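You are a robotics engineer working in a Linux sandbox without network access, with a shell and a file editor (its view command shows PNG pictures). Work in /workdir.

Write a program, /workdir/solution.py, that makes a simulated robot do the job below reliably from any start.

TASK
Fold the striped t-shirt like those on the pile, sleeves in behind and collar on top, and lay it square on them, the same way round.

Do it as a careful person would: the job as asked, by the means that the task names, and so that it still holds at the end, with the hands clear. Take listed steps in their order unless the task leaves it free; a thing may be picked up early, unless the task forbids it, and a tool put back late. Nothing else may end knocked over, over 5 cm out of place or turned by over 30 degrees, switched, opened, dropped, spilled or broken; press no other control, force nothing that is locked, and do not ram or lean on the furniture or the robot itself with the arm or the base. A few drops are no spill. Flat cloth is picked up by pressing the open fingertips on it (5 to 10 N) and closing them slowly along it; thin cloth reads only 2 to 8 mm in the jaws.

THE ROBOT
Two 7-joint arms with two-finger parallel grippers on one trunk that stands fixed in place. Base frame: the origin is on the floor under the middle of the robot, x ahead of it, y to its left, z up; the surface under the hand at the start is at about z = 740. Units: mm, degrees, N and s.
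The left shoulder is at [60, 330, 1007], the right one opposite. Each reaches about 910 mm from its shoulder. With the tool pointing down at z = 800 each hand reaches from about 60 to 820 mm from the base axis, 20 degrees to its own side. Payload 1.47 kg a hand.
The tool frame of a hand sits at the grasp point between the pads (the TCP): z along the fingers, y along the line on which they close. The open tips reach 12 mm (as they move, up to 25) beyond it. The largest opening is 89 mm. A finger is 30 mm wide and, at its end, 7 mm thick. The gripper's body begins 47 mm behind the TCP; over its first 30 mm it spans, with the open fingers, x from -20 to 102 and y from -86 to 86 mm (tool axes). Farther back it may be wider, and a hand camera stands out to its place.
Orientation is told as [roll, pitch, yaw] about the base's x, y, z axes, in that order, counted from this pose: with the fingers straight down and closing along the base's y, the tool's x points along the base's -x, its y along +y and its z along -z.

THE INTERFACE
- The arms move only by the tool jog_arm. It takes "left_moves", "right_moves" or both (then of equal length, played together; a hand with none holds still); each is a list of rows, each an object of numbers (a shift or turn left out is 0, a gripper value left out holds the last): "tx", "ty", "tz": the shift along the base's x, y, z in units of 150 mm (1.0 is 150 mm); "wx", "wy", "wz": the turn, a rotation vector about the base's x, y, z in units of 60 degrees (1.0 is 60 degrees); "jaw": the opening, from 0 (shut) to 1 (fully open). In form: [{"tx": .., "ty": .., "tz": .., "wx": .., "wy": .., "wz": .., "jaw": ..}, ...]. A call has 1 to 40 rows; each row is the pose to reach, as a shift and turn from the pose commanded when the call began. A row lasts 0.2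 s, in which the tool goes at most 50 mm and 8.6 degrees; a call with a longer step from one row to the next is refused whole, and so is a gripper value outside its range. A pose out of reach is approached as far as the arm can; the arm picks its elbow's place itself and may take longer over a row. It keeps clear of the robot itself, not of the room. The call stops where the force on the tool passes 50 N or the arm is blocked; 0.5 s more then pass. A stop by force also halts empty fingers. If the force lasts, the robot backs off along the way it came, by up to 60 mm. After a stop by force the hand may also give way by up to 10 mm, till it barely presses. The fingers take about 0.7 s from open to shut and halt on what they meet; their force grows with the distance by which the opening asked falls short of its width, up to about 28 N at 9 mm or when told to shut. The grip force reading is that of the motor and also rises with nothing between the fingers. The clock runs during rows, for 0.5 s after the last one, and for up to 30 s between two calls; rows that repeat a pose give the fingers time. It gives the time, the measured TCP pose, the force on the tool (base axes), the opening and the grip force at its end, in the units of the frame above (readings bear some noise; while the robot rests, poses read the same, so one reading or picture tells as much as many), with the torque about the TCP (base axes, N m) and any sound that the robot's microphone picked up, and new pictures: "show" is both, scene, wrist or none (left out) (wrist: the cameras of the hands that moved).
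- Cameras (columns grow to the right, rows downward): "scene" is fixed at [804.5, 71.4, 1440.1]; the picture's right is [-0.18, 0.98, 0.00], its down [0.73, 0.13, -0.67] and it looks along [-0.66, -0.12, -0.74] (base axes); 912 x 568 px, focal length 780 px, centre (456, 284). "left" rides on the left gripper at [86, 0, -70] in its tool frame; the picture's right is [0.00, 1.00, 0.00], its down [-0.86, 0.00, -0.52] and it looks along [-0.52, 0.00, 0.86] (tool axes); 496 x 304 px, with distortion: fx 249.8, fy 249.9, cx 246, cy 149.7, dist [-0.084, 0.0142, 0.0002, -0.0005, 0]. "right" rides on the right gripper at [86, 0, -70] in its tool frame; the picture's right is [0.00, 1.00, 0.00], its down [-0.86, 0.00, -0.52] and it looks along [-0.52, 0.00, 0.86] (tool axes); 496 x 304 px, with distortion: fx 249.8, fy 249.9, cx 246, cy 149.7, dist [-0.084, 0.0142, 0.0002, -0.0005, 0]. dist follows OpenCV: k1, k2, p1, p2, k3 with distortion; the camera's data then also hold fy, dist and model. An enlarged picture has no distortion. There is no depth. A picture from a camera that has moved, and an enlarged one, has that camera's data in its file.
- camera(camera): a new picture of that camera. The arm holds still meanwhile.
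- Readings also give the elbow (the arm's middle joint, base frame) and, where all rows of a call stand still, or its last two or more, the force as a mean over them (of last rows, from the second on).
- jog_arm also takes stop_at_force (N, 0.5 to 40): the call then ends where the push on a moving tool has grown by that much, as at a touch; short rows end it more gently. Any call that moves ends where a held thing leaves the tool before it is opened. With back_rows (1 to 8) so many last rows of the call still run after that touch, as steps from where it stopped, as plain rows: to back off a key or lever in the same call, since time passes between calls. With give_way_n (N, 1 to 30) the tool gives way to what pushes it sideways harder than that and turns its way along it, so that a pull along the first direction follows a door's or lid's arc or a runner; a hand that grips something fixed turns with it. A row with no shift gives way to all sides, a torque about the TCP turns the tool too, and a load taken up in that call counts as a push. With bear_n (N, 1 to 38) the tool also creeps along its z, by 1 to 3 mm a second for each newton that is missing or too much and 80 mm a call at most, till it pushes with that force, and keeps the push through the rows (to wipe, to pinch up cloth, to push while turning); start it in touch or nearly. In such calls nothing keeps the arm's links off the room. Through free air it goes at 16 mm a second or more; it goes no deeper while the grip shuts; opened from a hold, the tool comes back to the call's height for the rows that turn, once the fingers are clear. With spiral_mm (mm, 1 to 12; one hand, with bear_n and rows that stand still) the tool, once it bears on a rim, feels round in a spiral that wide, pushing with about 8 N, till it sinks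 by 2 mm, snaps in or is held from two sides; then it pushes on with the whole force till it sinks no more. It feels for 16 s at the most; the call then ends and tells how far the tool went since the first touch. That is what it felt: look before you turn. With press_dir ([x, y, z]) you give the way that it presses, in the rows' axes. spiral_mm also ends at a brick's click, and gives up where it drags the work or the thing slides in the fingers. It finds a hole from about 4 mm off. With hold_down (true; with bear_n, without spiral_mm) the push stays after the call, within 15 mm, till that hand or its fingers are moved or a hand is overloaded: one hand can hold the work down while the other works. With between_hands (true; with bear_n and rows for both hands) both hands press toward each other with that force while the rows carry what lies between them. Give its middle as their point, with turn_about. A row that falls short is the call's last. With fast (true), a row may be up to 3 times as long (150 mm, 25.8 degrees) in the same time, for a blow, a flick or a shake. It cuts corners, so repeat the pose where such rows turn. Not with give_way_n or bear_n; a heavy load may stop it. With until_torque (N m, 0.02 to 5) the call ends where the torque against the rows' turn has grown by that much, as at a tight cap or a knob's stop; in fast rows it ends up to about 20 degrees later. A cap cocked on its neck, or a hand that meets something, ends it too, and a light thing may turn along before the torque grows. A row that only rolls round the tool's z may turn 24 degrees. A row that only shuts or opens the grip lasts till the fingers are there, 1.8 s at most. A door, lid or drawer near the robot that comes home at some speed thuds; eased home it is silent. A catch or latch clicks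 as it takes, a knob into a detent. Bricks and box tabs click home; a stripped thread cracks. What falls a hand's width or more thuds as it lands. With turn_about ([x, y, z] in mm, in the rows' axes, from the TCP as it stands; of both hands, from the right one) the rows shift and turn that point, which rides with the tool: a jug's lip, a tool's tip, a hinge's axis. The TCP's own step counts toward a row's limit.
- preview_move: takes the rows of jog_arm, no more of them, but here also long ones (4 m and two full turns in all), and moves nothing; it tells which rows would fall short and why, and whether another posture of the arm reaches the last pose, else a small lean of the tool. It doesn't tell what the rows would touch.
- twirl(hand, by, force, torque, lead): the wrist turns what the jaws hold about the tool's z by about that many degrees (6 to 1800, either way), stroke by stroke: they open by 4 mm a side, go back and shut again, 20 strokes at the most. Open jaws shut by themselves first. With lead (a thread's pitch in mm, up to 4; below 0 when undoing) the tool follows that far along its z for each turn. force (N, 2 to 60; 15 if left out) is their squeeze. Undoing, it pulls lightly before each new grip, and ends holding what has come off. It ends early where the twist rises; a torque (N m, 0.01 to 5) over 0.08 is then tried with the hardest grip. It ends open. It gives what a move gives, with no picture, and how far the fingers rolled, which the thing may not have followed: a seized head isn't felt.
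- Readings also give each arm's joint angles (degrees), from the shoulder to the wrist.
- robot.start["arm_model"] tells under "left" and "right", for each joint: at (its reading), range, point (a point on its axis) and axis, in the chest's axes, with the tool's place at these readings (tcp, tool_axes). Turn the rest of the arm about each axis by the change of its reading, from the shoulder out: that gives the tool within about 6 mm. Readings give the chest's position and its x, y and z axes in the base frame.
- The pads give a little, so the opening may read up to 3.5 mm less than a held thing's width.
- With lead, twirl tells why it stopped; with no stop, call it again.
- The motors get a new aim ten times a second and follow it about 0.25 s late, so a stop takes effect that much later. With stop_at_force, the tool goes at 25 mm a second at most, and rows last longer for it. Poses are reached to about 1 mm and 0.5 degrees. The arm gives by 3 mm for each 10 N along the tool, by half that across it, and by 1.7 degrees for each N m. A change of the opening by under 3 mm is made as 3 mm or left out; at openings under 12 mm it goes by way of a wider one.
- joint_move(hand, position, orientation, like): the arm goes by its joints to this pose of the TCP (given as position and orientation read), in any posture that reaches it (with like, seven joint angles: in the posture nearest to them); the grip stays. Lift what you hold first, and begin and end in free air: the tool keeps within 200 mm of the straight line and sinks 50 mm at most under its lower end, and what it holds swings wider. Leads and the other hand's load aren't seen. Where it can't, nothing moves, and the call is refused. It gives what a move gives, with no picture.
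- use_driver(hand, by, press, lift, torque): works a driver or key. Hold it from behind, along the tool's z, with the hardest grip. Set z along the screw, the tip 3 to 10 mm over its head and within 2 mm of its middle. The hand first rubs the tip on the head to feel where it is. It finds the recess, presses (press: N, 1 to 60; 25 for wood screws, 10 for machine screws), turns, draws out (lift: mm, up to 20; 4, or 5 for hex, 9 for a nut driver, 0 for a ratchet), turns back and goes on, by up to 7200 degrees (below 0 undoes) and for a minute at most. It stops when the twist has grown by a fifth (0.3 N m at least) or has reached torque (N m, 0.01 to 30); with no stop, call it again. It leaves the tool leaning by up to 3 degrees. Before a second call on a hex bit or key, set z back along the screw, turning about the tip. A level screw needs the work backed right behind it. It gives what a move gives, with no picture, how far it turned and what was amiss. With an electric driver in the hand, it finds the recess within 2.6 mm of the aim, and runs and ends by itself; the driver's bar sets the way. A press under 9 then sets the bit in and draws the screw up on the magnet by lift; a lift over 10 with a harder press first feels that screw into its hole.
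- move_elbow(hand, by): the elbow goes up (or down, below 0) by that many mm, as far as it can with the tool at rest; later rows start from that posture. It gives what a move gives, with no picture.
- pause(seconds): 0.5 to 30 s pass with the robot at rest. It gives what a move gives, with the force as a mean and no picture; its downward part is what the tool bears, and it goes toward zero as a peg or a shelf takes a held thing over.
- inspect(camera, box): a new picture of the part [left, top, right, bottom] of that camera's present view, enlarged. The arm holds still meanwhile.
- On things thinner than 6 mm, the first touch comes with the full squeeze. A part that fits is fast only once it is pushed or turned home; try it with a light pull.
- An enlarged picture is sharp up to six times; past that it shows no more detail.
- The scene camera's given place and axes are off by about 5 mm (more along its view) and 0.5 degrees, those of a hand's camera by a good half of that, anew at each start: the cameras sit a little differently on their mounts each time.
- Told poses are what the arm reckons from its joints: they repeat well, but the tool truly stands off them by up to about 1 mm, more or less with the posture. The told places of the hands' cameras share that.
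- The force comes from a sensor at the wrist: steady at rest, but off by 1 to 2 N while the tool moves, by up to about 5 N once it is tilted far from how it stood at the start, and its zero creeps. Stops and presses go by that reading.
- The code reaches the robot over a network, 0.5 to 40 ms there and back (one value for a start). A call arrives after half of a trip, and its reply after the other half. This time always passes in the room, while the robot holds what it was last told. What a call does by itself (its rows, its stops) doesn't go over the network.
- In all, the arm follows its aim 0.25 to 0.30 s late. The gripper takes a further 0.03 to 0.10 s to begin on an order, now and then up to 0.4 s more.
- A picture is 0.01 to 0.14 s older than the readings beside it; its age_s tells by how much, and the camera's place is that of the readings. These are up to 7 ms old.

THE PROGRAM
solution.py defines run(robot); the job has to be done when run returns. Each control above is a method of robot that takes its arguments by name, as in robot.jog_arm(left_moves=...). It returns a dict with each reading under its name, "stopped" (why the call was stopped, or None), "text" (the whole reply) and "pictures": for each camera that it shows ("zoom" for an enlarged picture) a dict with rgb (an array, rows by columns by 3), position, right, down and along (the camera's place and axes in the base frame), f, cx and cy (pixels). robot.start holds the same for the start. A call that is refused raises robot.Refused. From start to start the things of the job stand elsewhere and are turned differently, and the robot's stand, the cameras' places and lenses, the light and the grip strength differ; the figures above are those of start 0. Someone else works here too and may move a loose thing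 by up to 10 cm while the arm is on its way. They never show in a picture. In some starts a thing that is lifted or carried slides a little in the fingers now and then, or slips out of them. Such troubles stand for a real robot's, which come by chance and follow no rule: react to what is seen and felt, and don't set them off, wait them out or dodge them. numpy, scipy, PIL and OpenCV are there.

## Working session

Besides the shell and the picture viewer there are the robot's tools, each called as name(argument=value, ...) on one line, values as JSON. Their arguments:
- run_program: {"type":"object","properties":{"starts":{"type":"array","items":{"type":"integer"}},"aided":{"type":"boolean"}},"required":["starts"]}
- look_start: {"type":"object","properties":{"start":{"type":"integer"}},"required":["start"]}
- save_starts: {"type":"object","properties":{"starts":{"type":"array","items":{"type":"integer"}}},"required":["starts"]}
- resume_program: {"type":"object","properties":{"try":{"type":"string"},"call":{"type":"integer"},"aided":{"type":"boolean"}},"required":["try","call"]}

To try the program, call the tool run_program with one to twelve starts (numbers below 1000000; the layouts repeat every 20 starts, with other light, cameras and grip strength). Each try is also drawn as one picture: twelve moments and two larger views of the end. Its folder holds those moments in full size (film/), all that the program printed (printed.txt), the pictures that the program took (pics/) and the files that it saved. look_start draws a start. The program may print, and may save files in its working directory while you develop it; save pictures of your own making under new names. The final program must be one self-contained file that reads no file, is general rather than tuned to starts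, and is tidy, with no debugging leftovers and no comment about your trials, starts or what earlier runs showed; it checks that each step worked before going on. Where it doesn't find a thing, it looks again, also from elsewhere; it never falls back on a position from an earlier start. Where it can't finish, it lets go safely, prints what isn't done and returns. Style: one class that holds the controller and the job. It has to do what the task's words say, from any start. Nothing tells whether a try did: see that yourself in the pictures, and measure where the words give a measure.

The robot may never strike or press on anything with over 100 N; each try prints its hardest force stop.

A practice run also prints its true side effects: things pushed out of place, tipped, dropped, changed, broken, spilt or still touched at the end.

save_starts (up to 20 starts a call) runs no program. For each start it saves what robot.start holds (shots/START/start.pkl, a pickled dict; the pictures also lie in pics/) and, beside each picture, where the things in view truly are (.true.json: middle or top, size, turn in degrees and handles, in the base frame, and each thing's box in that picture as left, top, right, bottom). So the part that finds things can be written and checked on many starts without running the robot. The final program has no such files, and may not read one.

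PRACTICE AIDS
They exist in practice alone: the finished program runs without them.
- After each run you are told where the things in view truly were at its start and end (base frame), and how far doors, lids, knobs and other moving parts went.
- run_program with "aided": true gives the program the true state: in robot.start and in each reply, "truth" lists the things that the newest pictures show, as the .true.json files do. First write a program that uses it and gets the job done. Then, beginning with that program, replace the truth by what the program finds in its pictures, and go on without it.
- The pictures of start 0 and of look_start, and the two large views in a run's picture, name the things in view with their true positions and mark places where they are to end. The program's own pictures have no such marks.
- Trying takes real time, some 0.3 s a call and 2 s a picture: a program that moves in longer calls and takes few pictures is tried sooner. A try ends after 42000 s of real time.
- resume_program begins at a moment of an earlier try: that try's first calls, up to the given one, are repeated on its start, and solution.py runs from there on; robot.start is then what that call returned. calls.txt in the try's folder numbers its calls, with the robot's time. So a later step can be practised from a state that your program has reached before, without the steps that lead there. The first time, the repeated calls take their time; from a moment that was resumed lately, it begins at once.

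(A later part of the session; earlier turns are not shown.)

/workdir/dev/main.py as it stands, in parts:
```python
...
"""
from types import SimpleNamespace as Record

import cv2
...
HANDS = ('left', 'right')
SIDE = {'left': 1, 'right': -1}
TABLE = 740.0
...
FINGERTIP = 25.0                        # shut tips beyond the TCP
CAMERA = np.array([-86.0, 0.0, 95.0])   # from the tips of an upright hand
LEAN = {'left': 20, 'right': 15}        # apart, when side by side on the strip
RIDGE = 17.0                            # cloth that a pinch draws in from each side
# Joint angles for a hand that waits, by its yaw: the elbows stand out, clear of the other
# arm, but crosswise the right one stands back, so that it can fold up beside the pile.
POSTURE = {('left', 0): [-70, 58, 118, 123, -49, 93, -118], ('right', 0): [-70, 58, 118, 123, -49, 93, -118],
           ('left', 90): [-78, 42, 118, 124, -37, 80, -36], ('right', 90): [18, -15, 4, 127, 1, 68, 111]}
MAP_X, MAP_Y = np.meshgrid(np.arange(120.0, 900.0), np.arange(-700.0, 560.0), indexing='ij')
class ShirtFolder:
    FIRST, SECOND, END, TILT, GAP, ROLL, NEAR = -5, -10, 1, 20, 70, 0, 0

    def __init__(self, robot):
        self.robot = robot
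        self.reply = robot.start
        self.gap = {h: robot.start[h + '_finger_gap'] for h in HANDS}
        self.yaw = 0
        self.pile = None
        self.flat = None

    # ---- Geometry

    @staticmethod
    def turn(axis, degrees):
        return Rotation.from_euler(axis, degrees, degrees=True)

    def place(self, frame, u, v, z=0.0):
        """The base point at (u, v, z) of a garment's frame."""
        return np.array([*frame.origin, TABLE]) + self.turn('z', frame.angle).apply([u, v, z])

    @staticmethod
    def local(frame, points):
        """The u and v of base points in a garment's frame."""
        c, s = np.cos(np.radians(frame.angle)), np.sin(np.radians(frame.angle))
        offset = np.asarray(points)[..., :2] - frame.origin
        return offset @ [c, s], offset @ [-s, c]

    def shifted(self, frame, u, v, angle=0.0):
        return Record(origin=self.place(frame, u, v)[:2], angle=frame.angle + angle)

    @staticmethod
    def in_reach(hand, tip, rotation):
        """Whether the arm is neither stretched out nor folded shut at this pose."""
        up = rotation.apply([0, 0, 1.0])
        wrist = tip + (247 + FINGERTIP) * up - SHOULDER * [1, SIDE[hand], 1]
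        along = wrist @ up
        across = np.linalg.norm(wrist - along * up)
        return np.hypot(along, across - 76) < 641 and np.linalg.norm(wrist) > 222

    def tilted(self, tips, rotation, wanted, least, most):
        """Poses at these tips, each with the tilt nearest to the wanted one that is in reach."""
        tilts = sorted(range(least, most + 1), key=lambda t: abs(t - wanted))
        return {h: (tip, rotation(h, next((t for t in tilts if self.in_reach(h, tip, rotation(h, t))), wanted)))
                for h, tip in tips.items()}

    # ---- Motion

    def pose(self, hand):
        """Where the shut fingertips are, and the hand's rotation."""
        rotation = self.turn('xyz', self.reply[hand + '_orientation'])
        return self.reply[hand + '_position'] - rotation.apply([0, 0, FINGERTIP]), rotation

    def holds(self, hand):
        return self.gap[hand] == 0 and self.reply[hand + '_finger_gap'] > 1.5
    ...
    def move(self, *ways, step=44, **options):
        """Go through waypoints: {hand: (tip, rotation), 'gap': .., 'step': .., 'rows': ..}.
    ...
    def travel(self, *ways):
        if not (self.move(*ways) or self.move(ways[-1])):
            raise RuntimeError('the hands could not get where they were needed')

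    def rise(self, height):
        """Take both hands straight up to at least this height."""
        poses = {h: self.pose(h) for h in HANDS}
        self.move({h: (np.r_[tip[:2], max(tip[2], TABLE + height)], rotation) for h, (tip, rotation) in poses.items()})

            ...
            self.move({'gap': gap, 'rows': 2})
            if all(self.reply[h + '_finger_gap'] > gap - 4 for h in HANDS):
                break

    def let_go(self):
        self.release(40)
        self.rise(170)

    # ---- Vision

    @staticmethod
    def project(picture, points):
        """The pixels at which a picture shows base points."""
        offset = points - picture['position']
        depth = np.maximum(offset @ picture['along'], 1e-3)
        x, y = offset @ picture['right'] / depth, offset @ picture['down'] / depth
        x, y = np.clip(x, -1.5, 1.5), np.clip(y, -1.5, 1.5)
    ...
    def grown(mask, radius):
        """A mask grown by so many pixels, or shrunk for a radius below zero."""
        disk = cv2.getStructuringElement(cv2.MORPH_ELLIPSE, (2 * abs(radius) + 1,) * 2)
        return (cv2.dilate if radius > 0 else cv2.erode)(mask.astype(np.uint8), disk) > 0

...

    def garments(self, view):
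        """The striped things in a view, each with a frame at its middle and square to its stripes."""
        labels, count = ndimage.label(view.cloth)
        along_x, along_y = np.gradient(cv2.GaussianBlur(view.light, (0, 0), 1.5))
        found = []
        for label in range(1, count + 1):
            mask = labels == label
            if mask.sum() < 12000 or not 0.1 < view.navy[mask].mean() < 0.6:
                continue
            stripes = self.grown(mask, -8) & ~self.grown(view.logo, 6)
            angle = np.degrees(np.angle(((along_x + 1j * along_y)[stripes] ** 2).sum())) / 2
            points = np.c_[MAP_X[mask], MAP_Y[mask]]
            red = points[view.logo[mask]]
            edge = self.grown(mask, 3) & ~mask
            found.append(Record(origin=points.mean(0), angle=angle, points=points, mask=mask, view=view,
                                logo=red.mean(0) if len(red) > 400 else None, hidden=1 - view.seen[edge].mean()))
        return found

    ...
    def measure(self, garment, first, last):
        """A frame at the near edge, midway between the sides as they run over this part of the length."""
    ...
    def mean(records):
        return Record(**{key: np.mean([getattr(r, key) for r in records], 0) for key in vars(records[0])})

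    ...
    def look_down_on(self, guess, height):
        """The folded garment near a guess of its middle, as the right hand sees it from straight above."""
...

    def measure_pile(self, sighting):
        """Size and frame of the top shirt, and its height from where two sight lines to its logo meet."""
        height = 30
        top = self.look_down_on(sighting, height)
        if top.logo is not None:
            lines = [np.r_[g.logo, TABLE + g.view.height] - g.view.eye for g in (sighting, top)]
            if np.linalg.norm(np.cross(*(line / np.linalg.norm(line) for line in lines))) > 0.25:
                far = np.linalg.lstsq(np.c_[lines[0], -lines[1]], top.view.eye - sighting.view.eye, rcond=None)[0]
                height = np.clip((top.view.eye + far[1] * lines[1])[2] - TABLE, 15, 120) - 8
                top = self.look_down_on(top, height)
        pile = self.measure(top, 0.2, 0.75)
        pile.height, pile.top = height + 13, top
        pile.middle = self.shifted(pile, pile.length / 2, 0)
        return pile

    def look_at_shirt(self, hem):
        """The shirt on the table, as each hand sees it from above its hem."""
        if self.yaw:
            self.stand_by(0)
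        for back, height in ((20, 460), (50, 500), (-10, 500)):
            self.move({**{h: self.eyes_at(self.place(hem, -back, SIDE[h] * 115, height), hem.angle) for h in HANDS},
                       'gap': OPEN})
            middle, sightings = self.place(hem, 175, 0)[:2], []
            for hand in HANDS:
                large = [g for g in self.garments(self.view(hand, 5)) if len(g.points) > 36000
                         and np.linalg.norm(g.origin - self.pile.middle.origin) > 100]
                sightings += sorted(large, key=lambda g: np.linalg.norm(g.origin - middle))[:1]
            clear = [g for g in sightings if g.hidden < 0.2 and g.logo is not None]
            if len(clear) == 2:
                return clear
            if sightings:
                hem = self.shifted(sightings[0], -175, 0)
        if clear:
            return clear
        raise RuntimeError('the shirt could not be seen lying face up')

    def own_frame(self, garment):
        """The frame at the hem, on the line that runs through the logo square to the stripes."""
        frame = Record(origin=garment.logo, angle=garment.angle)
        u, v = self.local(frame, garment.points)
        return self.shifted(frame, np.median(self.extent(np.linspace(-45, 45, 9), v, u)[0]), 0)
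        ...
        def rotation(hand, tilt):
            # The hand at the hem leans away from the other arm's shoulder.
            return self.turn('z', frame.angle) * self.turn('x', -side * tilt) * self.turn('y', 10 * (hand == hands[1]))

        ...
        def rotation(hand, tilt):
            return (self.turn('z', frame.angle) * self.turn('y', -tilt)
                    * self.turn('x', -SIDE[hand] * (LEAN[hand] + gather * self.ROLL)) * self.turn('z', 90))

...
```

```bash
cd /workdir/dev; cat dbg.py mkd.sh var.py mkvar.py lay.py ends.py edges.py corn.sh; ls ../runs | tail -15
```

```text
import time, pickle, builtins
_log=open('log.txt','w')
def P(*a,**k): builtins.print(*a,file=_log,flush=True)
def fk(M,q):
    R=np.eye(3); t=np.zeros(3); pts=[]
    for i in range(7):
        p=np.array(M['point'][i]); pts.append(R@p+t+[0,0,1007])
        Ri=Rotation.from_rotvec(np.radians(q[i]-M['at'][i])*np.array(M['axis'][i])).as_matrix()
        t=t+R@(p-Ri@p); R=R@Ri
    return pts
def swivel(M,h,q):
    pts=fk(M,q); n=pts[4]-pts[1]; n/=np.linalg.norm(n); e=pts[3]-pts[1]; e-=n*(e@n); up=np.array([0,0,1.])-n*n[2]; up/=np.linalg.norm(up); out=np.cross(up,n)*(1 if h=='left' else -1)
    return np.degrees(np.arctan2(e@out,e@up))
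LAY=[[[280.0, -22.0, 6.0], [414.0, -357.0, -14.0]],[[362.0, -64.0, 3.0], [512.0, -404.0, -19.0]],[[321.0, -2.0, 10.0], [350.0, -336.0, 0.0]],[[295.0, 32.0, 10.0], [538.0, -367.0, -26.0]],[[270.0, 25.0, 15.0], [397.0, -356.0, -5.0]],[[290.0, 30.0, -2.0], [434.0, -376.0, 12.0]],[[286.0, -6.0, 6.0], [404.0, -352.0, -12.0]],[[339.0, -2.0, -7.0], [420.0, -390.0, 2.0]],[[288.0, 138.0, -5.0], [370.0, -228.0, -32.0]],[[275.0, 10.0, -1.0], [411.0, -368.0, -2.0]],[[266.0, 135.0, 10.0], [512.0, -229.0, 5.0]],[[270.0, 38.0, 2.0], [453.0, -364.0, 0.0]],[[306.0, 13.0, 9.0], [517.0, -367.0, -7.0]],[[338.0, -8.0, 7.0], [437.0, -376.0, 0.0]],[[272.0, 4.0, 13.0], [366.0, -347.0, -35.0]],[[306.0, 62.0, 6.0], [433.0, -292.0, 11.0]],[[316.0, -10.0, 7.0], [379.0, -311.0, -25.0]],[[294.0, -6.0, 9.0], [482.0, -309.0, -18.0]],[[270.0, 30.0, 7.0], [444.0, -358.0, -3.0]],[[288.0, -28.0, -3.0], [354.0, -413.0, 10.0]]]
def which(robot):
    t=[t for t in robot.start['truth'] if t['name'].startswith('folded')][0]['centre']
    s=[t for t in robot.start['truth'] if t['name']=='striped t-shirt'][0]['own_corners']; hem=(np.array(s[0])+s[1])/2
    return int(np.argmin([np.hypot(l[1][0]-t[0],l[1][1]-t[1])+np.hypot(l[0][0]-hem[0],l[0][1]-hem[1]) for l in LAY]))
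class Dbg(ShirtFolder):
    t0=time.time(); nv=0
    def note(self,*what):
        f=lambda w: {k:(np.round(np.float64(v),1).tolist() if not isinstance(v,Record) else f(vars(v))) for k,v in w.items()} if isinstance(w,dict) else (np.round(w,1).tolist() if isinstance(w,np.ndarray) else w)
        P('>>',*map(f,what),flush=True)
        if what[0] in ('lift','down'): self.trace=what[0]=='lift'
        if what[0] in ('strip','laid'): self.corners('right')
    trace=False
    def corners(self,*cams):
        ts=[t for c in cams for t in self.robot.camera(camera=c).get('truth',[]) if t['name']=='striped t-shirt']
        if ts:
            t=ts[0]; a,b=self.pose('left')[0],self.pose('right')[0]
            if self.trace: d=(a-b)[:2]; fr=Record(origin=(a+b)[:2]/2,angle=np.degrees(np.arctan2(-d[0],d[1]))); z0=a[2]
            elif np.hypot(*(np.array(t['centre'][:2])-self.pile.middle.origin))<80: fr=self.pile.middle; z0=780
            else: d=np.array(t['neck'])-np.mean(t['own_corners'][:2],0); fr=Record(origin=np.array(t['centre'][:2]),angle=np.degrees(np.arctan2(d[1],d[0]))); z0=740
            P('   CORN z%.0f'%(z0-740),*['%s%s'%(n,[int(round(x)) for x in (*self.local(fr,np.array(p)),p[2]-z0)]) for n,p in zip(('hL','hR','sR','sL','nk'),t['own_corners']+[t['neck']])])
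    def move(self,*ways,**kw):
        import sys
        if self.trace and len(ways)>1: return all([self.move(w,**kw) for w in ways])
        ok=super().move(*ways,**kw); l=self.reply; fr=sys._getframe(1)
        if fr.f_code.co_name=='travel': fr=sys._getframe(2)
        note=[x for x in l['text'].split('\n') if not x.startswith(('t:','left_','right_','chest','left joints','right joints','pictures'))]
        P('%s:%d t=%.1f real=%.0f %s'%(fr.f_code.co_name,fr.f_lineno,l['t'],time.time()-self.t0,'' if ok else 'FAIL'),' | '.join('%s g%.1f F%.0f sw%.0f'%(np.round(l[h+'_position']).astype(int).tolist(),l[h+'_finger_gap'],np.linalg.norm(l[h+'_wrist_force']),swivel(self.robot.start['arm_model'][h],h,l[h+'_joint angles'])) for h in HANDS),*note,flush=True)
        if not ok: P('    joints',l['left_joint angles'],l['right_joint angles'])
        if self.trace: self.corners('left','scene')
        return ok
    def view(self,hand,height):
        v=super().view(hand,height); self.nv+=1
        im=cv2.cvtColor(np.clip(np.exp(v.light)*1.2,0,255).astype('u1'),cv2.COLOR_GRAY2BGR); im[~v.seen]//=3; im[v.logo]=(0,0,255)
        cv2.drawContours(im,cv2.findContours(v.cloth.astype('u1'),cv2.RETR_LIST,cv2.CHAIN_APPROX_NONE)[0],-1,(0,255,0),1)
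        cv2.imwrite('map%02d_%s.jpg'%(self.nv,hand),im[::-1,::-1]); return v
    def truth(self):
        r=self.robot.camera(camera='scene')
        for t in r.get('truth',[]):
            if t['name']=='striped t-shirt': P('   TRUE',t['centre'],t['own_corners'],'neck',t['neck'],'top',t['top_z'],t['lies_open'])
    def look_at_shirt(self,hem):
        s=super().look_at_shirt(hem); self.truth(); self.note('frames',*[vars(self.own_frame(g)) for g in s],[round(float(g.hidden),2) for g in s]); return s
def run(robot):
    Dbg(robot).run()
#!/bin/bash
cd /workdir/dev; cat main.py dbg.py $1 > ../solution.py; python3 -m py_compile ../solution.py

TAB=[(0, [427.0, 179.8, 1035.8]), (0, [481.7, 264.6, 1010.4]), (0, [437.8, 149.5, 992.1]), (0, [433.8, 161.2, 1066.2]), (1, [367.8, 133.7, 1078.5]), (1, [590.2, 311.0, 1000.5]), (1, [474.3, 247.1, 1010.4]), (1, [447.0, 120.3, 976.8]), (2, [567.3, 250.1, 994.9]), (2, [479.4, 215.1, 981.5]), (2, [422.2, 187.9, 1036.4]), (2, [485.8, 135.8, 974.3])]
def run(robot):
    d=Dbg(robot); v=min(TAB,key=lambda t:np.linalg.norm(np.array(t[1])-robot.start['left_position']))[0]
    d.ROLL,d.NEAR,=[(0, 0), (8, 3), (16, 6)][v]; P('>> variant',v); d.run()
# usage: mkvar.py "names" "[values,...]" "[[starts],...]"
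import sys,pickle
names,vals,groups=sys.argv[1],eval(sys.argv[2]),eval(sys.argv[3])
tab=[(v,list(map(float,pickle.load(open('/workdir/shots/%d/start.pkl'%n,'rb'))['left_position']))) for v,ns in enumerate(groups) for n in ns]
open('/workdir/dev/var.py','w').write('''
TAB=%r
def run(robot):
    d=Dbg(robot); v=min(TAB,key=lambda t:np.linalg.norm(np.array(t[1])-robot.start['left_position']))[0]
    %s=%r[v]; P('>> variant',v); d.run()
'''%(tab,','.join('d.'+n for n in names.split())+',',vals))
import json,numpy as np
def layout(i):
    th={}
    for c in ['scene','left','right']:
        for t in json.load(open(f'/workdir/shots/{i}/pics/000_{c}.true.json'))['things']:
            th[(t['name'],t['centre'][2])]=t
    s=[t for t in th.values() if t['name']=='striped t-shirt'][0]
    c=np.array(s['own_corners']); hem=(c[0]+c[1])/2; d=np.array(s['neck'])-hem
    p=th[('folded striped t-shirt',770.)]
    return (hem[0],hem[1],np.degrees(np.arctan2(d[1],d[0]))),(p['centre'][0],p['centre'][1],p['yaw']+90)
def frame(x,y,deg):
    a=np.radians(deg); U=np.array([np.cos(a),np.sin(a),0]); V=np.array([-np.sin(a),np.cos(a),0]); O=np.array([x,y,740.])
    return (lambda u,v,z=0: O+u*U+v*V+[0,0,z]),deg
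import sys,glob,re; sys.path.insert(0,'/workdir/dev')
from rect import *; from lay import *
ims=[]
for d in sorted(glob.glob('/workdir/runs/%s_*'%sys.argv[1])):
    n=int(d.split('start')[1]); x,y,b=layout(n%20)[1]; G,_=frame(x,y,b)
    f=sorted(glob.glob(d+'/pics/*_right.png'))[-1]; c=load(f); s=1.6
    U,V=np.meshgrid(np.arange(130,-130,-1/s),np.arange(130,-130,-1/s),indexing='ij')
    P=G(0,0,48)+U[...,None]*(G(1,0)-G(0,0))+V[...,None]*(G(0,1)-G(0,0))
    u,v=project(c,P); im=cv2.remap(np.ascontiguousarray(c['rgb'][:,:,::-1]),np.nan_to_num(u,nan=-9).astype('f4'),np.nan_to_num(v,nan=-9).astype('f4'),cv2.INTER_CUBIC)
    cv2.rectangle(im,(int((130-81.5)*s),int((130-89)*s)),(int((130+81.5)*s),int((130+89)*s)),(255,0,255),1)
    cv2.putText(im,str(n),(4,18),0,.6,(0,255,255),2); ims.append(im)
while len(ims)%4: ims.append(np.zeros_like(ims[0]))
cv2.imwrite('/workdir/dev/view.png',np.vstack([np.hstack(ims[i:i+4]) for i in range(0,len(ims),4)]))
import sys,glob,re,numpy as np
for f in sorted(glob.glob('/workdir/runs/%s_*/log.txt'%sys.argv[1])):
    L=open(f).read().split('\n'); out=[]
    for l in L:
        if l.startswith('>> edge'):
            s=l.split()[2]; e=np.array(eval(l[l.index('['):])).astype(int)
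            if e.max()<170: out.append('%s%s'%('L' if s=='1' else 'R',e[[0,6,12,16,19]].tolist()))
        if l.startswith('>> strip'): d=eval(l[9:]); out.append('w%.0f/%.0f'%(d['width'],d['span']))
        if l.startswith('>> variant'): out.append('V'+l[11:])
        if l.startswith('>> pile'): out.append('pile%.0f'%eval(l[8:])['width'])
        if l.startswith('>> laid'): d=eval(l[8:l.index('}')+1]); out.append('laid w%.0f/%.0f l%.0f %s'%(d['width'],d['span'],d['length'],l[l.index('}')+2:]))
    print(f.split('start')[1].split('/')[0],' '.join(out).replace(', ',','))
for d in /workdir/runs/$1_*; do f=$d/log.txt; echo ${d##*start} $(grep variant $f | cut -c12-) $(grep CORN $f | sed -n '1p' | cut -c12-) '|' $(grep CORN $f | sed -n '5p'| cut -c14-) '|' $(grep CORN $f | tail -1 | cut -c13-); done
021_start182
021_start184
021_start199
022_start140
022_start142
022_start144
022_start159
022_start160
022_start162
022_start164
022_start179
022_start180
022_start182
022_start184
022_start199
```

```bash
cd /workdir/dev; python3 edges.py 022; echo; python3 edges.py 021; echo; bash corn.sh 022; cat ../runs/022_start160/log.txt | cut -c1-220
```

```text
140 V0 pile158 L[63,66,68,73,76] L[68,68,68,69,69] R[70,69,69,71,72] w138/142 laid w150/166 l180 [-6.0,3.0,9.0,15.0] [83.0,1.0]
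142 V0 pile156 L[68,70,72,76,77] L[78,76,74,77,78] R[58,61,68,71,74] w140/153 laid w158/166 l191 [-6.0,16.0,-0.0,8.0] [89.0,-2.0]
144 V0 pile162 L[65,69,72,77,79] L[72,73,72,73,74] R[72,70,73,72,75] w144/150 laid w157/182 l191 [-4.0,11.0,-6.0,12.0] [87.0,-0.0]
159 V0 pile160 L[63,66,68,72,75] L[69,69,68,68,70] R[71,71,74,74,74] w142/148 laid w155/169 l187 [-7.0,6.0,4.0,9.0] [87.0,2.0]
160 V1 pile161 L[69,68,69,72,74] L[73,71,68,69,70] R[74,73,77,81,83] w145/154 laid w157/167 l198 [-6.0,17.0,-4.0,0.0] [97.0,6.0]
162 V1 pile157 L[65,70,73,76,79] L[72,74,73,74,75] R[69,68,71,74,75] w143/152 laid w156/167 l188 [-5.0,13.0,4.0,13.0] [90.0,-0.0]
164 V1 pile158 L[65,67,68,71,74] L[69,66,64,63,63] R[69,71,74,76,76] w138/142 laid w149/161 l186 [-4.0,12.0,4.0,7.0] [88.0,8.0]
179 V1 pile158 L[63,65,66,69,72] L[68,65,64,63,64] R[70,71,74,72,73] w137/140 laid w148/151 l183 [-6.0,4.0,11.0,2.0] [87.0,3.0]
180 V2 pile159 L[63,65,68,74,77] L[74,73,69,68,67] R[65,64,69,74,76] w137/144 laid w153/163 l186 [-5.0,8.0,1.0,4.0] [89.0,0.0]
182 V2 pile157 L[71,68,71,75,79] L[78,68,70,71,75] R[62,63,65,67,66] w134/144 laid w147/150 l186 [-9.0,5.0,6.0,-4.0] [86.0,-2.0]
184 V2 pile160 L[64,69,72,77,79] L[71,71,71,74,76] R[71,72,74,76,77] w145/154 laid w154/165 l190 [-7.0,11.0,1.0,4.0] [91.0,-4.0]
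199 V2 pile161 L[64,67,70,74,77] L[70,72,73,75,76] R[69,70,74,73,75] w145/153 laid w155/173 l190 [-2.0,16.0,7.0,17.0] [90.0,-1.0]

140 V0 pile158 L[77,76,76,79,81] L[85,79,79,80,81] R[78,76,75,75,76] w156/163 laid w168/183 l171 [-1.0,-2.0,-5.0,19.0] [71.0,-7.0]
142 V0 pile157 L[75,75,76,79,83] L[80,77,75,75,77] R[73,75,79,81,83] w153/164 laid w162/182 l181 [-2.0,8.0,-14.0,9.0] [83.0,3.0]
144 V0 pile162 L[79,78,78,81,83] L[85,80,80,81,83] R[79,78,79,80,82] w160/167 laid w178/198 l182 [-1.0,5.0,-18.0,16.0] [83.0,1.0]
159 V0 pile161 L[75,76,77,82,85] L[86,85,85,88,90] R[80,79,82,81,82] w166/174 laid w176/192 l178 [-4.0,-1.0,-8.0,21.0] [82.0,-6.0]
160 V1 pile161 L[77,78,78,80,82] L[86,85,84,85,85] R[79,81,83,86,85] w167/172 laid w186/199 l189 [-1.0,14.0,-16.0,19.0] [86.0,0.0]
162 V1 pile157 L[77,77,77,80,82] L[83,84,84,86,87] R[80,78,78,78,77] w162/167 laid w177/189 l183 [-3.0,10.0,-13.0,16.0] [84.0,-10.0]
164 V1 pile157 L[76,76,76,78,79] L[84,82,78,79,79] R[79,79,80,81,82] w160/164 laid w166/182 l177 [-3.0,6.0,-7.0,16.0] [80.0,0.0]
179 V1 pile158 L[69,69,71,74,77] L[79,76,75,75,75] R[80,80,82,83,83] w157/161 laid w164/176 l174 [-1.0,3.0,2.0,17.0] [77.0,2.0]
180 V2 pile159 L[76,75,75,78,80] L[81,78,74,75,74] R[82,80,82,82,82] w158/163 laid w162/176 l180 [-4.0,3.0,-5.0,9.0] [79.0,3.0]
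182 V2 pile157 L[78,78,77,80,83] L[84,77,73,73,74] R[74,73,74,76,75] w149/158 laid w160/182 l178 [-7.0,2.0,-7.0,15.0] [79.0,-0.0]
184 V2 pile160 L[77,77,78,80,84] L[81,80,79,80,83] R[79,78,80,82,83] w158/168 laid w171/186 l182 [-3.0,8.0,-9.0,15.0] [86.0,0.0]
199 V2 pile161 L[75,76,76,79,82] L[83,82,82,84,86] R[80,81,81,81,82] w163/169 laid w175/187 l186 [-7.0,7.0,-6.0,19.0] [90.0,-0.0]

140 0 hL[-181, 11, 2] hR[-180, -10, 2] sR[84, 35, 5] sL[75, -27, 1] nk[156, 1, 2] | hL[-9, 46, -154] hR[-6, -18, -146] sR[10, 37, -83] sL[0, -34, -95] nk[33, -3, -129] | hL[73, 52, 5] hR[63, -16, 8] sR[25, 40, 20] sL[32, -32, 10] nk[77, 7, 3]
142 0 hL[-182, 12, 2] hR[-173, -4, 1] sR[87, 41, 5] sL[76, -18, 1] nk[155, 4, 2] | hL[-5, 34, -147] hR[-16, -6, -137] sR[15, 43, -88] sL[0, -11, -94] nk[27, 11, -140] | hL[69, 42, 4] hR[53, -23, 8] sR[38, 40, 17] sL[22, -15, 8] nk[89, 10, 1]
144 0 hL[-181, 15, 2] hR[-179, -14, 1] sR[88, 33, 5] sL[77, -35, 1] nk[156, 0, 2] | hL[-1, 42, -151] hR[-12, -22, -141] sR[10, 34, -97] sL[-1, -25, -102] nk[24, 12, -140] | hL[66, 47, 15] hR[52, -23, 14] sR[41, 34, 13] sL[36, -19, 12] nk[82, 9, 2]
159 0 hL[-182, 12, 2] hR[-179, -11, 2] sR[89, 29, 5] sL[71, -41, 1] nk[155, 1, 2] | hL[-5, 22, -148] hR[4, -25, -142] sR[9, 46, -83] sL[6, -10, -112] nk[33, 10, -133] | hL[66, 25, 4] hR[62, -34, 9] sR[35, 46, 17] sL[43, -9, 6] nk[81, 10, 2]
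160 1 hL[-182, 27, 2] hR[-177, -20, 2] sR[96, 29, 6] sL[67, -15, 1] nk[155, 4, 2] | hL[-21, 9, -135] hR[-11, -28, -130] sR[8, 41, -81] sL[-6, -11, -85] nk[38, 20, -138] | hL[51, 14, 14] hR[32, -52, 7] sR[34, 46, 20] sL[15, -15, 12] nk[87, 16, 2]
162 1 hL[-182, 15, 2] hR[-179, -10, 2] sR[86, 36, 5] sL[77, -28, 1] nk[156, 2, 2] | hL[-13, 47, -152] hR[-12, -12, -138] sR[9, 48, -73] sL[0, -23, -104] nk[26, 15, -140] | hL[63, 50, 4] hR[51, -19, 12] sR[19, 49, 18] sL[29, -25, 11] nk[86, 14, 2]
164 1 hL[-183, 14, 2] hR[-178, -7, 2] sR[90, 17, 5] sL[80, -27, 1] nk[156, 3, 2] | hL[-15, 10, -143] hR[0, -11, -133] sR[8, 41, -76] sL[6, -28, -103] nk[36, 24, -133] | hL[60, 11, 4] hR[54, -17, 6] sR[22, 40, 20] sL[36, -33, 16] nk[84, 19, 2]
179 1 hL[-183, 15, 2] hR[-179, -10, 1] sR[86, 16, 5] sL[69, -9, 1] nk[155, 3, 2] | hL[-9, 14, -145] hR[-4, -15, -139] sR[6, 31, -66] sL[6, -39, -83] nk[30, 11, -126] | hL[68, 18, 9] hR[57, -23, 8] sR[17, 31, 18] sL[13, -31, 13] nk[77, 7, 2]
180 2 hL[-181, 15, 2] hR[-176, -12, 6] sR[91, 19, 4] sL[77, -20, 1] nk[155, 2, 2] | hL[-38, 9, -136] hR[-25, -35, -136] sR[6, 38, -81] sL[-6, -11, -103] nk[20, 11, -130] | hL[44, 6, 2] hR[39, -42, 6] sR[33, 44, 23] sL[30, -14, 6] nk[79, 10, 4]
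182 2 hL[-180, 37, 2] hR[-176, -13, 1] sR[92, 28, 4] sL[77, -24, 1] nk[153, 12, 2] | hL[0, 34, -143] hR[-21, -2, -135] sR[17, 25, -77] sL[8, -21, -92] nk[41, 7, -120] | hL[52, 39, 3] hR[30, -1, 18] sR[26, 19, 18] sL[16, -24, 15] nk[80, -1, 2]
184 2 hL[-181, 12, 2] hR[-180, -14, 1] sR[90, 36, 5] sL[76, -31, 1] nk[156, -1, 2] | hL[-24, 12, -143] hR[-25, -12, -127] sR[21, 44, -72] sL[-12, -3, -101] nk[54, -6, -123] | hL[49, 17, 3] hR[31, -9, 6] sR[31, 42, 19] sL[22, -4, 2] nk[83, -1, 2]
199 2 hL[-180, 13, 2] hR[-178, -14, 1] sR[88, 24, 5] sL[72, -30, 1] nk[155, 0, 2] | hL[-17, 8, -142] hR[-14, -6, -127] sR[8, 42, -90] sL[0, -5, -120] nk[31, 10, -141] | hL[55, 6, 4] hR[32, -9, 6] sR[48, 44, 16] sL[45, -3, 4] nk[91, 12, -2]
>> variant 1
rise:147 t=0.8 real=2  [368, 134, 1078] g88.9 F0 sw14 | [354, -170, 976] g88.9 F0 sw16
search:288 t=2.3 real=7  [321, 60, 1100] g88.9 F0 sw8 | [321, -330, 1100] g88.9 F0 sw44
look_down_on:302 t=5.3 real=18  [321, 60, 1100] g88.9 F0 sw8 | [456, -372, 975] g88.9 F0 sw60
look_down_on:302 t=6.3 real=21  [321, 60, 1100] g88.9 F0 sw8 | [450, -368, 974] g88.9 F0 sw60
>> pile {'origin': [326.2, -337.5], 'angle': -14.5, 'width': 161.0, 'length': 175.9, 'span': 163.1, 'height': 41.6, 'middle': {'origin': [411.3, -359.5], 'angle': -14.5}}
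look_at_shirt:331 t=8.5 real=26  [326, 97, 1130] g88.9 F1 sw11 | [347, -132, 1131] g88.9 F0 sw47
   TRUE [461.0, -5.0, 742.0] [[267.0, 112.0, 742.0], [292.0, -156.0, 744.0], [567.0, -205.0, 743.0], [528.0, 212.0, 743.0]] neck [621.0, 10.0, 742.0] top 749.0 1.0
>> frames {'origin': [271.9, -26.2], 'angle': 5.3} {'origin': [276.0, -26.3], 'angle': 5.2} [0.0, 0.01]
>> flat {'origin': [274.2, -25.9], 'angle': 5.1, 'width': 269.8, 'length': 353.4, 'span': 431.1}
>> edge 1 [136.0, 135.0, 135.0, 135.0, 136.0, 135.0, 135.0, 135.0, 135.0, 135.0, 135.0, 135.0, 178.0, 187.0, 197.0, 207.0, 214.0, 208.0, 180.0, 154.0]
>> edge -1 [135.0, 135.0, 134.0, 135.0, 135.0, 134.0, 135.0, 135.0, 135.0, 135.0, 135.0, 135.0, 178.0, 189.0, 199.0, 208.0, 216.0, 206.0, 179.0, 154.0]
stand_by:152 t=10.7 real=35  [430, 200, 1000] g88.9 F0 sw13 | [430, -200, 999] g88.9 F0 sw51
fold_side:399 t=23.2 real=67  [562, 76, 816] g39.8 F0 sw60 | [293, 48, 814] g39.8 F0 sw51
>> unmoved 0
pinch:163 t=24.7 real=78  [562, 76, 774] g39.8 F0 sw61 | [293, 48, 774] g39.8 F0 sw50
pinch:165 t=32.5 real=386  [563, 75, 767] g4.3 F7 sw61 | [295, 48, 768] g3.5 F9 sw50
fold_side:409 t=38.4 real=591  [560, 91, 775] g3.9 F1 sw76 | [292, 59, 777] g3.5 F0 sw45
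release:171 t=39.5 real=617  [560, 91, 775] g17.9 F1 sw76 | [292, 59, 777] g17.6 F0 sw45
fold_side:412 t=41.8 real=640  [558, 119, 935] g17.9 F0 sw59 | [289, 90, 935] g17.6 F0 sw48
look_at_shirt:331 t=43.8 real=645  [327, 96, 1130] g88.9 F0 sw57 | [348, -134, 1129] g88.9 F0 sw68
   TRUE [463.0, -12.0, 746.0] [[280.0, 12.0, 741.0], [293.0, -136.0, 742.0], [570.0, -182.0, 743.0], [531.0, 1.0, 741.0]] neck [616.0, 34.0, 742.0] top 759.0 0.76
>> frames {'origin': [274.2, -9.8], 'angle': 5.2} {'origin': [277.1, -4.3], 'angle': 4.8} [0.0, 0.0]
>> edge 1 [69.0, 67.0, 66.0, 67.0, 67.0, 67.0, 68.0, 69.0, 69.0, 69.0, 69.0, 69.0, 69.0, 70.0, 70.0, 70.0, 72.0, 73.0, 73.0, 74.0]
>> edge -1 [134.0, 134.0, 134.0, 134.0, 135.0, 134.0, 134.0, 134.0, 133.0, 134.0, 133.0, 133.0, 176.0, 186.0, 194.0, 203.0, 211.0, 205.0, 176.0, 149.0]
stand_by:152 t=45.9 real=654  [431, 200, 1000] g88.9 F1 sw71 | [431, -200, 1000] g88.9 F0 sw74
fold_side:399 t=50.1 real=667  [308, -71, 815] g39.8 F0 sw49 | [578, -51, 814] g39.8 F0 sw63
>> unmoved 0
pinch:163 t=51.6 real=678  [307, -71, 774] g39.8 F0 sw50 | [577, -51, 776] g39.8 F0 sw62
pinch:165 t=59.6 real=933  [309, -72, 769] g3.9 F7 sw49 | [578, -50, 767] g3.5 F7 sw62
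fold_side:409 t=64.7 real=1103  [308, -82, 776] g3.9 F1 sw46 | [577, -66, 775] g3.5 F0 sw78
release:171 t=66.0 real=1138  [308, -82, 776] g17.9 F1 sw46 | [577, -65, 775] g17.6 F0 sw78
fold_side:412 t=68.2 real=1160  [310, -114, 935] g17.9 F1 sw47 | [582, -97, 934] g17.6 F1 sw62
look_at_shirt:331 t=70.1 real=1165  [330, 110, 1130] g88.5 F1 sw62 | [350, -117, 1130] g88.9 F1 sw62
   TRUE [462.0, -1.0, 748.0] [[278.0, 7.0, 742.0], [288.0, -40.0, 742.0], [554.0, 38.0, 746.0], [530.0, -9.0, 741.0]] neck [616.0, 19.0, 742.0] top 764.0 0.51
>> frames {'origin': [275.3, -24.6], 'angle': 5.7} {'origin': [277.8, -14.3], 'angle': 5.1} [0.0, 0.0]
>> edge 1 [73.0, 73.0, 73.0, 72.0, 72.0, 71.0, 71.0, 70.0, 70.0, 69.0, 69.0, 68.0, 68.0, 68.0, 68.0, 69.0, 69.0, 70.0, 69.0, 70.0]
>> edge -1 [74.0, 73.0, 73.0, 73.0, 73.0, 73.0, 73.0, 74.0, 75.0, 75.0, 76.0, 77.0, 77.0, 78.0, 78.0, 79.0, 81.0, 82.0, 82.0, 83.0]
>> strip {'origin': [276.3, -18.4], 'angle': 3.8, 'width': 145.1, 'length': 349.6, 'span': 154.3}
   CORN z0 hL[-182, 27, 2] hR[-177, -20, 2] sR[96, 29, 6] sL[67, -15, 1] nk[155, 4, 2]
stand_by:152 t=72.4 real=1174  [430, 200, 999] g88.5 F0 sw75 | [429, -200, 1000] g88.9 F0 sw70
fold_onto_pile:434 t=81.7 real=1198  [441, 54, 828] g69.4 F1 sw43 | [450, -66, 830] g69.4 F0 sw1
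>> unmoved 692
pinch:163 t=83.4 real=1216  [442, 56, 782] g69.4 F1 sw41 | [449, -67, 782] g69.4 F0 sw2
pinch:165 t=92.3 real=1799  [442, 53, 772] g8.6 F7 sw40 | [452, -66, 770] g7.4 F8 sw3
>> lift
move:541 t=93.1 real=1849  [440, 56, 788] g8.2 F1 sw41 | [446, -67, 787] g7.0 F1 sw2
   CORN z24 hL[-135, 29, -22] hR[-127, -28, -23] sR[79, 37, -19] sL[55, -9, -23] nk[139, 15, -22]
move:541 t=94.4 real=1922  [448, 54, 863] g8.2 F1 sw48 | [456, -67, 864] g7.0 F0 sw1
   CORN z101 hL[-91, 24, -100] hR[-78, -28, -100] sR[31, 38, -78] sL[-5, -15, -89] nk[90, 15, -99]
move:541 t=95.8 real=1993  [450, 56, 975] g8.2 F1 sw47 | [457, -66, 975] g7.0 F1 sw-2
   CORN z213 hL[-25, 14, -134] hR[-17, -25, -130] sR[5, 41, -81] sL[-9, -10, -85] nk[30, 21, -140]
fold_onto_pile:452 t=99.3 real=2171  [500, -318, 973] g8.2 F0 sw49 | [470, -436, 975] g7.0 F0 sw8
   CORN z212 hL[-21, 9, -135] hR[-11, -28, -130] sR[8, 41, -81] sL[-6, -11, -85] nk[38, 20, -138]
>> carried
move:541 t=100.3 real=2213  [499, -318, 944] g8.2 F1 sw48 | [466, -435, 945] g7.0 F0 sw8
   CORN z183 hL[-22, 13, -136] hR[-11, -26, -131] sR[9, 43, -81] sL[-6, -10, -86] nk[41, 22, -138]
move:541 t=102.0 real=2295  [468, -312, 930] g8.2 F0 sw47 | [439, -429, 930] g7.0 F0 sw9
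   CORN z169 hL[6, 11, -127] hR[0, -25, -127] sR[11, 42, -82] sL[-3, -11, -87] nk[49, 23, -137]
move:541 t=103.3 real=2356  [432, -300, 892] g8.2 F1 sw46 | [400, -419, 894] g7.0 F0 sw10
   CORN z131 hL[45, 11, -85] hR[33, -44, -82] sR[37, 45, -71] sL[11, -15, -79] nk[90, 21, -108]
move:541 t=104.6 real=2413  [390, -290, 853] g8.2 F1 sw43 | [360, -408, 853] g7.0 F0 sw8
   CORN z90 hL[87, 11, -39] hR[67, -51, -42] sR[79, 46, -28] sL[54, -15, -37] nk[133, 17, -59]
move:541 t=105.7 real=2454  [372, -286, 830] g8.2 F1 sw43 | [342, -403, 832] g7.0 F0 sw7
   CORN z67 hL[104, 12, -11] hR[83, -52, -19] sR[87, 45, -6] sL[69, -15, -15] nk[141, 16, -24]
move:541 t=106.5 real=2482  [370, -286, 834] g8.2 F1 sw42 | [339, -402, 833] g7.0 F0 sw7
   CORN z70 hL[105, 15, -13] hR[86, -50, -22] sR[87, 46, -9] sL[69, -15, -18] nk[141, 16, -27]
>> down
release:171 t=107.8 real=2513  [371, -285, 834] g35.9 F0 sw44 | [340, -402, 833] g36.3 F0 sw7
fold_onto_pile:460 t=110.2 real=2537  [385, -289, 955] g35.9 F1 sw49 | [355, -407, 956] g36.3 F0 sw6
check_pile:465 t=112.9 real=2542  [430, 150, 1000] g35.9 F1 sw44 | [355, -407, 956] g36.3 F0 sw6
look_down_on:302 t=114.4 real=2545  [430, 150, 1000] g35.9 F0 sw44 | [411, -301, 993] g88.9 F0 sw-10
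>> laid {'origin': [321.4, -336.8], 'angle': -14.4, 'width': 156.9, 'length': 198.0, 'span': 167.2} [-6.0, 17.0, -4.0, 0.0] [97.0, 6.0]
   CORN z40 hL[51, 14, 14] hR[32, -52, 7] sR[34, 46, 20] sL[15, -15, 12] nk[87, 16, 2]
```

```bash
cd /workdir/runs/022_start164; ls; ls film; cat printed.txt | head -30; tail -5 calls.txt; for f in *.txt *.json; do echo $f; done
```

```text
calls.txt
film
film.png
log.txt
map01_left.jpg
map02_right.jpg
map03_right.jpg
map04_right.jpg
map05_left.jpg
map06_right.jpg
map07_left.jpg
map08_right.jpg
map09_left.jpg
map10_right.jpg
map11_left.jpg
map12_right.jpg
map13_left.jpg
map14_right.jpg
map15_left.jpg
map16_right.jpg
map17_right.jpg
pics
printed.txt
solution.py
00_0s.png
01_9s.png
02_32s.png
03_44s.png
04_62s.png
05_73s.png
06_91s.png
07_93s.png
08_101s.png
09_103s.png
10_106s.png
11_116s.png
83 110.2 s jog_arm
84 113.8 s jog_arm
85 115.3 s jog_arm
86 115.4 s camera
87 115.7 s camera
calls.txt
log.txt
printed.txt
*.json
```

View /workdir/runs/022_start164/film.png

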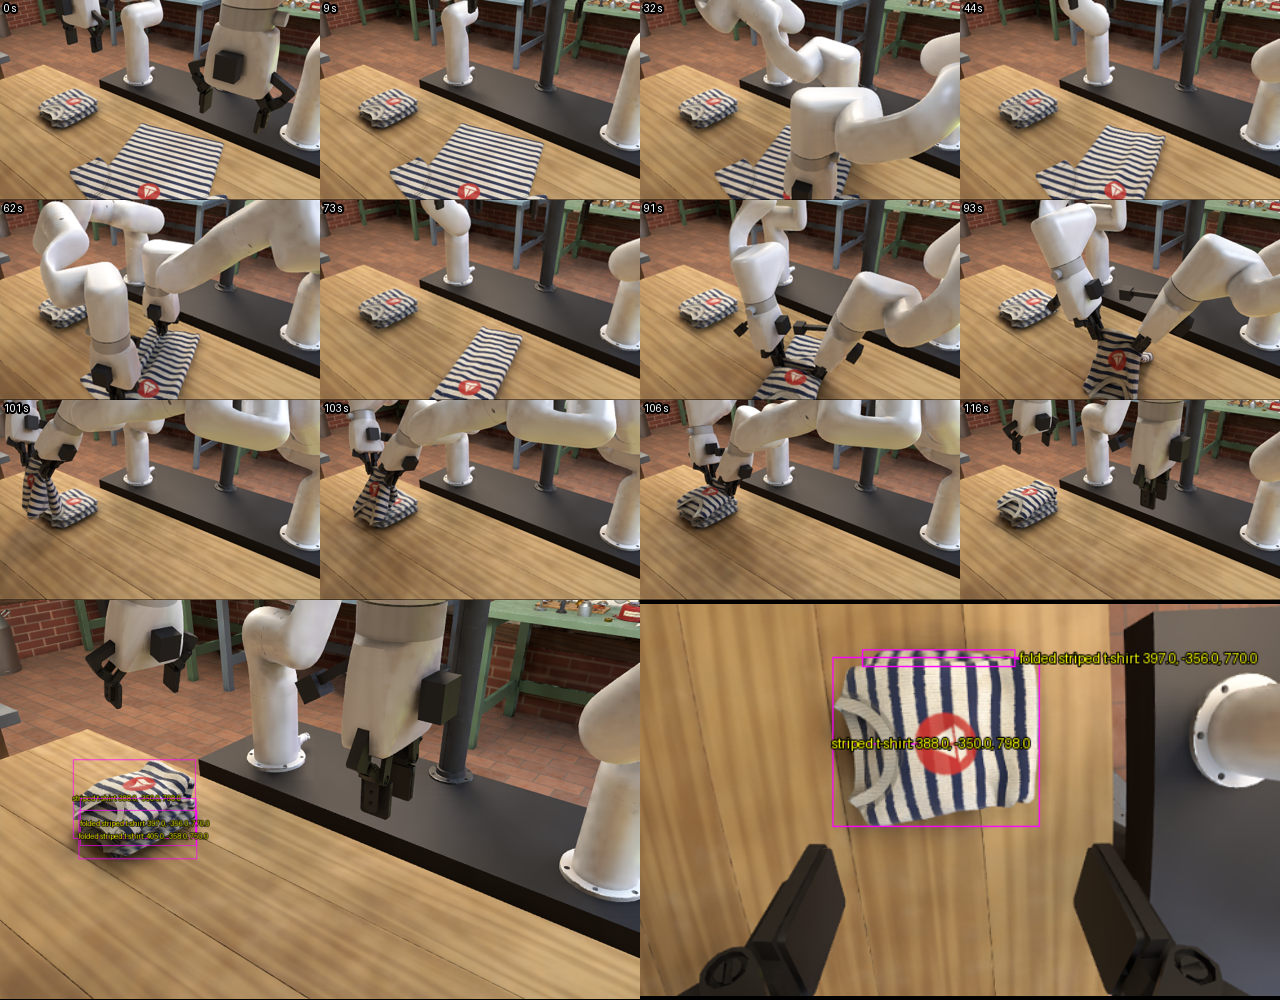

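```bash
cd /workdir/dev; cp main.py main_v2.py; python3 - <<'EOF'
s=open('main.py').read()
def rep(a,b,n=1):
    global s
    assert s.count(a)==n,(a,s.count(a))
    s=s.replace(a,b)
rep('''from types import SimpleNamespace as Record
''','''from contextlib import suppress
from types import SimpleNamespace as Record
''')
rep('''LEAN = {'left': 20, 'right': 15}        # apart, when side by side on the strip
RIDGE = 17.0                            # cloth that a pinch draws in from each side
''','''LEAN = {'left': 20, 'right': 15}        # apart, when side by side on the strip
SIDE_PINCH, MIDDLE_PINCH = 40, 70       # openings from which the jaws gather the cloth
RIDGE = 17.0                            # cloth that a side's pinch draws in from each side
TOLERANCE = 25.0                        # of the folded shirt's size and edges
''')
rep('''    FIRST, SECOND, END, TILT, GAP, ROLL, NEAR = -5, -10, 1, 20, 70, 0, 0

''','')
rep('''    @staticmethod
    def in_reach(''','''    def middle(self, garment):
        return self.shifted(garment, garment.length / 2, 0)

    @staticmethod
    def in_reach(''')
a=s.index("    def tilted(self"); b=s.index("    # ---- Motion")
s=s[:a]+'''    def tilted(self, tips, rotation, wanted, least, most, together=False):
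        """Poses at these tips, with the tilt nearest to the wanted one that is in reach."""
        tilts = sorted(range(least, most + 1), key=lambda t: abs(t - wanted))

        def nearest(hands, otherwise):
            return next((t for t in tilts if all(self.in_reach(h, tips[h], rotation(h, t)) for h in hands)), otherwise)

        own = {h: nearest([h], wanted) for h in tips}
        return {h: (tips[h], rotation(h, nearest(tips, own[h]) if together else own[h])) for h in tips}

'''+s[b:]
a=s.index("    def rise(self"); b=s.index("    # ---- Vision")
s=s[:a]+'''    def level(self, height, choose):
        """The hands' present poses, each at the chosen one of its own height and this one."""
        poses = {h: self.pose(h) for h in HANDS}
        return {h: (np.r_[tip[:2], choose(tip[2], TABLE + height)], rotation) for h, (tip, rotation) in poses.items()}

    def rise(self, height):
        self.move(self.level(height, max))

    def stand_by(self, yaw):
        """Take each hand to its own side, upright and at this yaw, with its arm in a known posture."""
        tips = {h: np.array([430, SIDE[h] * 200, TABLE + 235]) for h in HANDS}
        self.move({h: (tips[h], self.turn('z', self.yaw)) for h in HANDS})
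        waiting = set(HANDS)
        for hand in HANDS * 2:
            if hand in waiting:
                with suppress(self.robot.Refused):
                    self.reply = self.robot.joint_move(hand=hand, position=(tips[hand] + [0, 0, FINGERTIP]).tolist(),
                                                       orientation=[0, 0, yaw], like=POSTURE[hand, yaw])
                    waiting.remove(hand)
        if waiting:
            self.travel({h: (tips[h], self.turn('z', yaw)) for h in waiting})
        self.yaw = yaw

    def pinch(self, poses, gap):
        """Press the open tips on the cloth and close them along it. Returns whether both hands hold it."""
        def at(height, **more):
            return {**{h: (tip + [0, 0, height], rotation) for h, (tip, rotation) in poses.items()}, **more}

        self.travel(at(10, step=25))
        # A row that does nothing but shut the jaws would wait for them, so these rows stir a little.
        gaps = [g for g in (60, 50, 40, 30, 22, 14, 0) if g < gap]
        closing = [at(2 + 0.15 * (i % 2 == 0), gap=g) for i, g in enumerate(gaps)]
        self.move(at(2, rows=2), at(2, rows=2), *closing, at(2), bear_n=7, press_dir=[0, 0, -1])
        return all(map(self.holds, poses))

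    def release(self, gap):
        """Open the jaws where they stand."""
        for _ in range(3):
            self.move({'gap': gap, 'rows': 2})
            if all(self.reply[h + '_finger_gap'] > gap - 4 for h in HANDS):
                return

    def let_go(self):
        """Set down whatever is held, and take the hands clear."""
        if any(map(self.holds, HANDS)):
            self.move(self.level(15, min), step=15, stop_at_force=5)
        self.release(SIDE_PINCH)
        self.rise(170)

'''+s[b:]
a=s.index("    def garments(self"); b=s.index("    @staticmethod\n    def extent")
s=s[:a]+'''    @staticmethod
    def across_stripes(view, mask):
        """The direction, within a quarter turn of straight ahead, that crosses the stripes in a mask."""
        along_x, along_y = np.gradient(cv2.GaussianBlur(view.light, (0, 0), 1.5))
        return np.degrees(np.angle(((along_x + 1j * along_y)[mask] ** 2).sum())) / 2

    def garments(self, view):
        """The striped things in a view, each with a frame at its middle and square to its stripes."""
        labels, count = ndimage.label(view.cloth)
        found = []
        for label in range(1, count + 1):
            mask = labels == label
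            if mask.sum() < 12000 or not 0.1 < view.navy[mask].mean() < 0.6:
                continue
            angle = self.across_stripes(view, self.grown(mask, -8) & ~self.grown(view.logo, 6))
            points = np.c_[MAP_X[mask], MAP_Y[mask]]
            red = points[view.logo[mask]]
            edge = self.grown(mask, 3) & ~mask
            found.append(Record(origin=points.mean(0), angle=angle, points=points, mask=mask, view=view, red=red,
                                logo=red.mean(0) if len(red) > 400 else None, hidden=1 - view.seen[edge].mean()))
        return found

'''+s[b:]
a=s.index("    def measure_pile(self"); b=s.index("    def look_at_shirt")
s=s[:a]+'''    def measure_pile(self, sighting):
        """Size and frame of the top shirt, and its height from where two sight lines to its logo meet.

        Returns None where they miss each other, as they do once the pile has been moved.
        """
        top = self.look_down_on(sighting, 30)
        if top.logo is None:
            return None
        slant = self.aslant(top) if self.parallax(sighting, top) < 0.25 else sighting
        lines = np.c_[self.sight_line(slant), -self.sight_line(top)]
        base = top.view.eye - slant.view.eye
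        far = np.linalg.lstsq(lines, base, rcond=None)[0]
        height = (slant.view.eye + far[0] * lines[:, 0])[2] - TABLE
        if np.linalg.norm(lines @ far - base) > 12 or not 12 < height < 150:
            return None
        # The outline is that of the rounded edges, which lie below the logo.
        top = self.look_down_on(top, height - 8)
        if top.logo is None:
            return None
        pile = self.measure(top, 0.2, 0.75)
        pile.height = height + 5
        pile.logo = Record(origin=top.logo, angle=top.angle, height=top.view.height, area=len(top.red),
                           radius=np.percentile(np.linalg.norm(top.red - top.logo, axis=1), 95))
        return pile

    def follow_pile(self):
        """Find the pile's logo past the hanging shirt and follow it if it has moved. Returns whether it shows."""
        pile, logo = self.pile, self.pile.logo
        view = self.view('left', logo.height)
        away = np.hypot(MAP_X - logo.origin[0], MAP_Y - logo.origin[1])
        red = view.logo & (away < 150)
        share = red.sum() / logo.area
        if share > 0.3 and np.percentile(away[red], 95) < logo.radius + 9:
            return True
        if not 0.8 < share < 1.25:
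            return False
        u, v = self.local(logo, pile.origin)
        angle = self.across_stripes(view, self.grown(red, 25) & ~self.grown(red, 6) & self.grown(view.cloth, -6))
        pile.angle += angle - logo.angle
        logo.origin, logo.angle = np.array([MAP_X[red].mean(), MAP_Y[red].mean()]), angle
        pile.origin = self.place(logo, u, v)[:2]
        return True

'''+s[b:]
open('main.py','w').write(s)
EOF
grep -h "^search\|>> pile" ../runs/0{17,18,19,20}_*/log.txt | cut -c1-130 | awk '{print $1,$2,$4,$5,$6}' | sort | uniq -c | sort -rn | head; ls ../runs | awk -F_ '{a[$1]=a[$1]" "substr($2,6)} END{for(k in a)print k,a[k]}' | sort
```

```text
      2 search:288 t=2.1 [321, 60, 1100]
      1 search:288 t=3.7 [321, 61, 1100]
      1 search:288 t=3.4 [320, 60, 1100]
      1 search:288 t=3.3 [321, 60, 1100]
      1 search:288 t=3.2 [322, 61, 1099]
      1 search:288 t=2.8 [321, 60, 1100]
      1 search:288 t=2.7 [322, 60, 1100]
      1 search:288 t=2.7 [321, 60, 1100]
      1 search:288 t=2.6 [321, 60, 1100]
      1 search:288 t=2.5 [321, 60, 1100]
002  1
003  0
004  18
005  18
006  18
007  18
008  18
009  18
010  18
011  18
012  18
013  18
014  100 101 102 103 104 105 106 107 108 109 110 111
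015  101 108 114 116
016  100 101 103 108 110 114 116 119
017  101 102 103 108 110 114 116 119
018  101 102 103 104 107 108 110 112 114 115 116 119
019  120 121 122 123 124 125 128 130 132 134 136 139
021  140 142 144 159 160 162 164 179 180 182 184 199
022  140 142 144 159 160 162 164 179 180 182 184 199grep: ../runs/020_*/log.txt: No such file or directory
```

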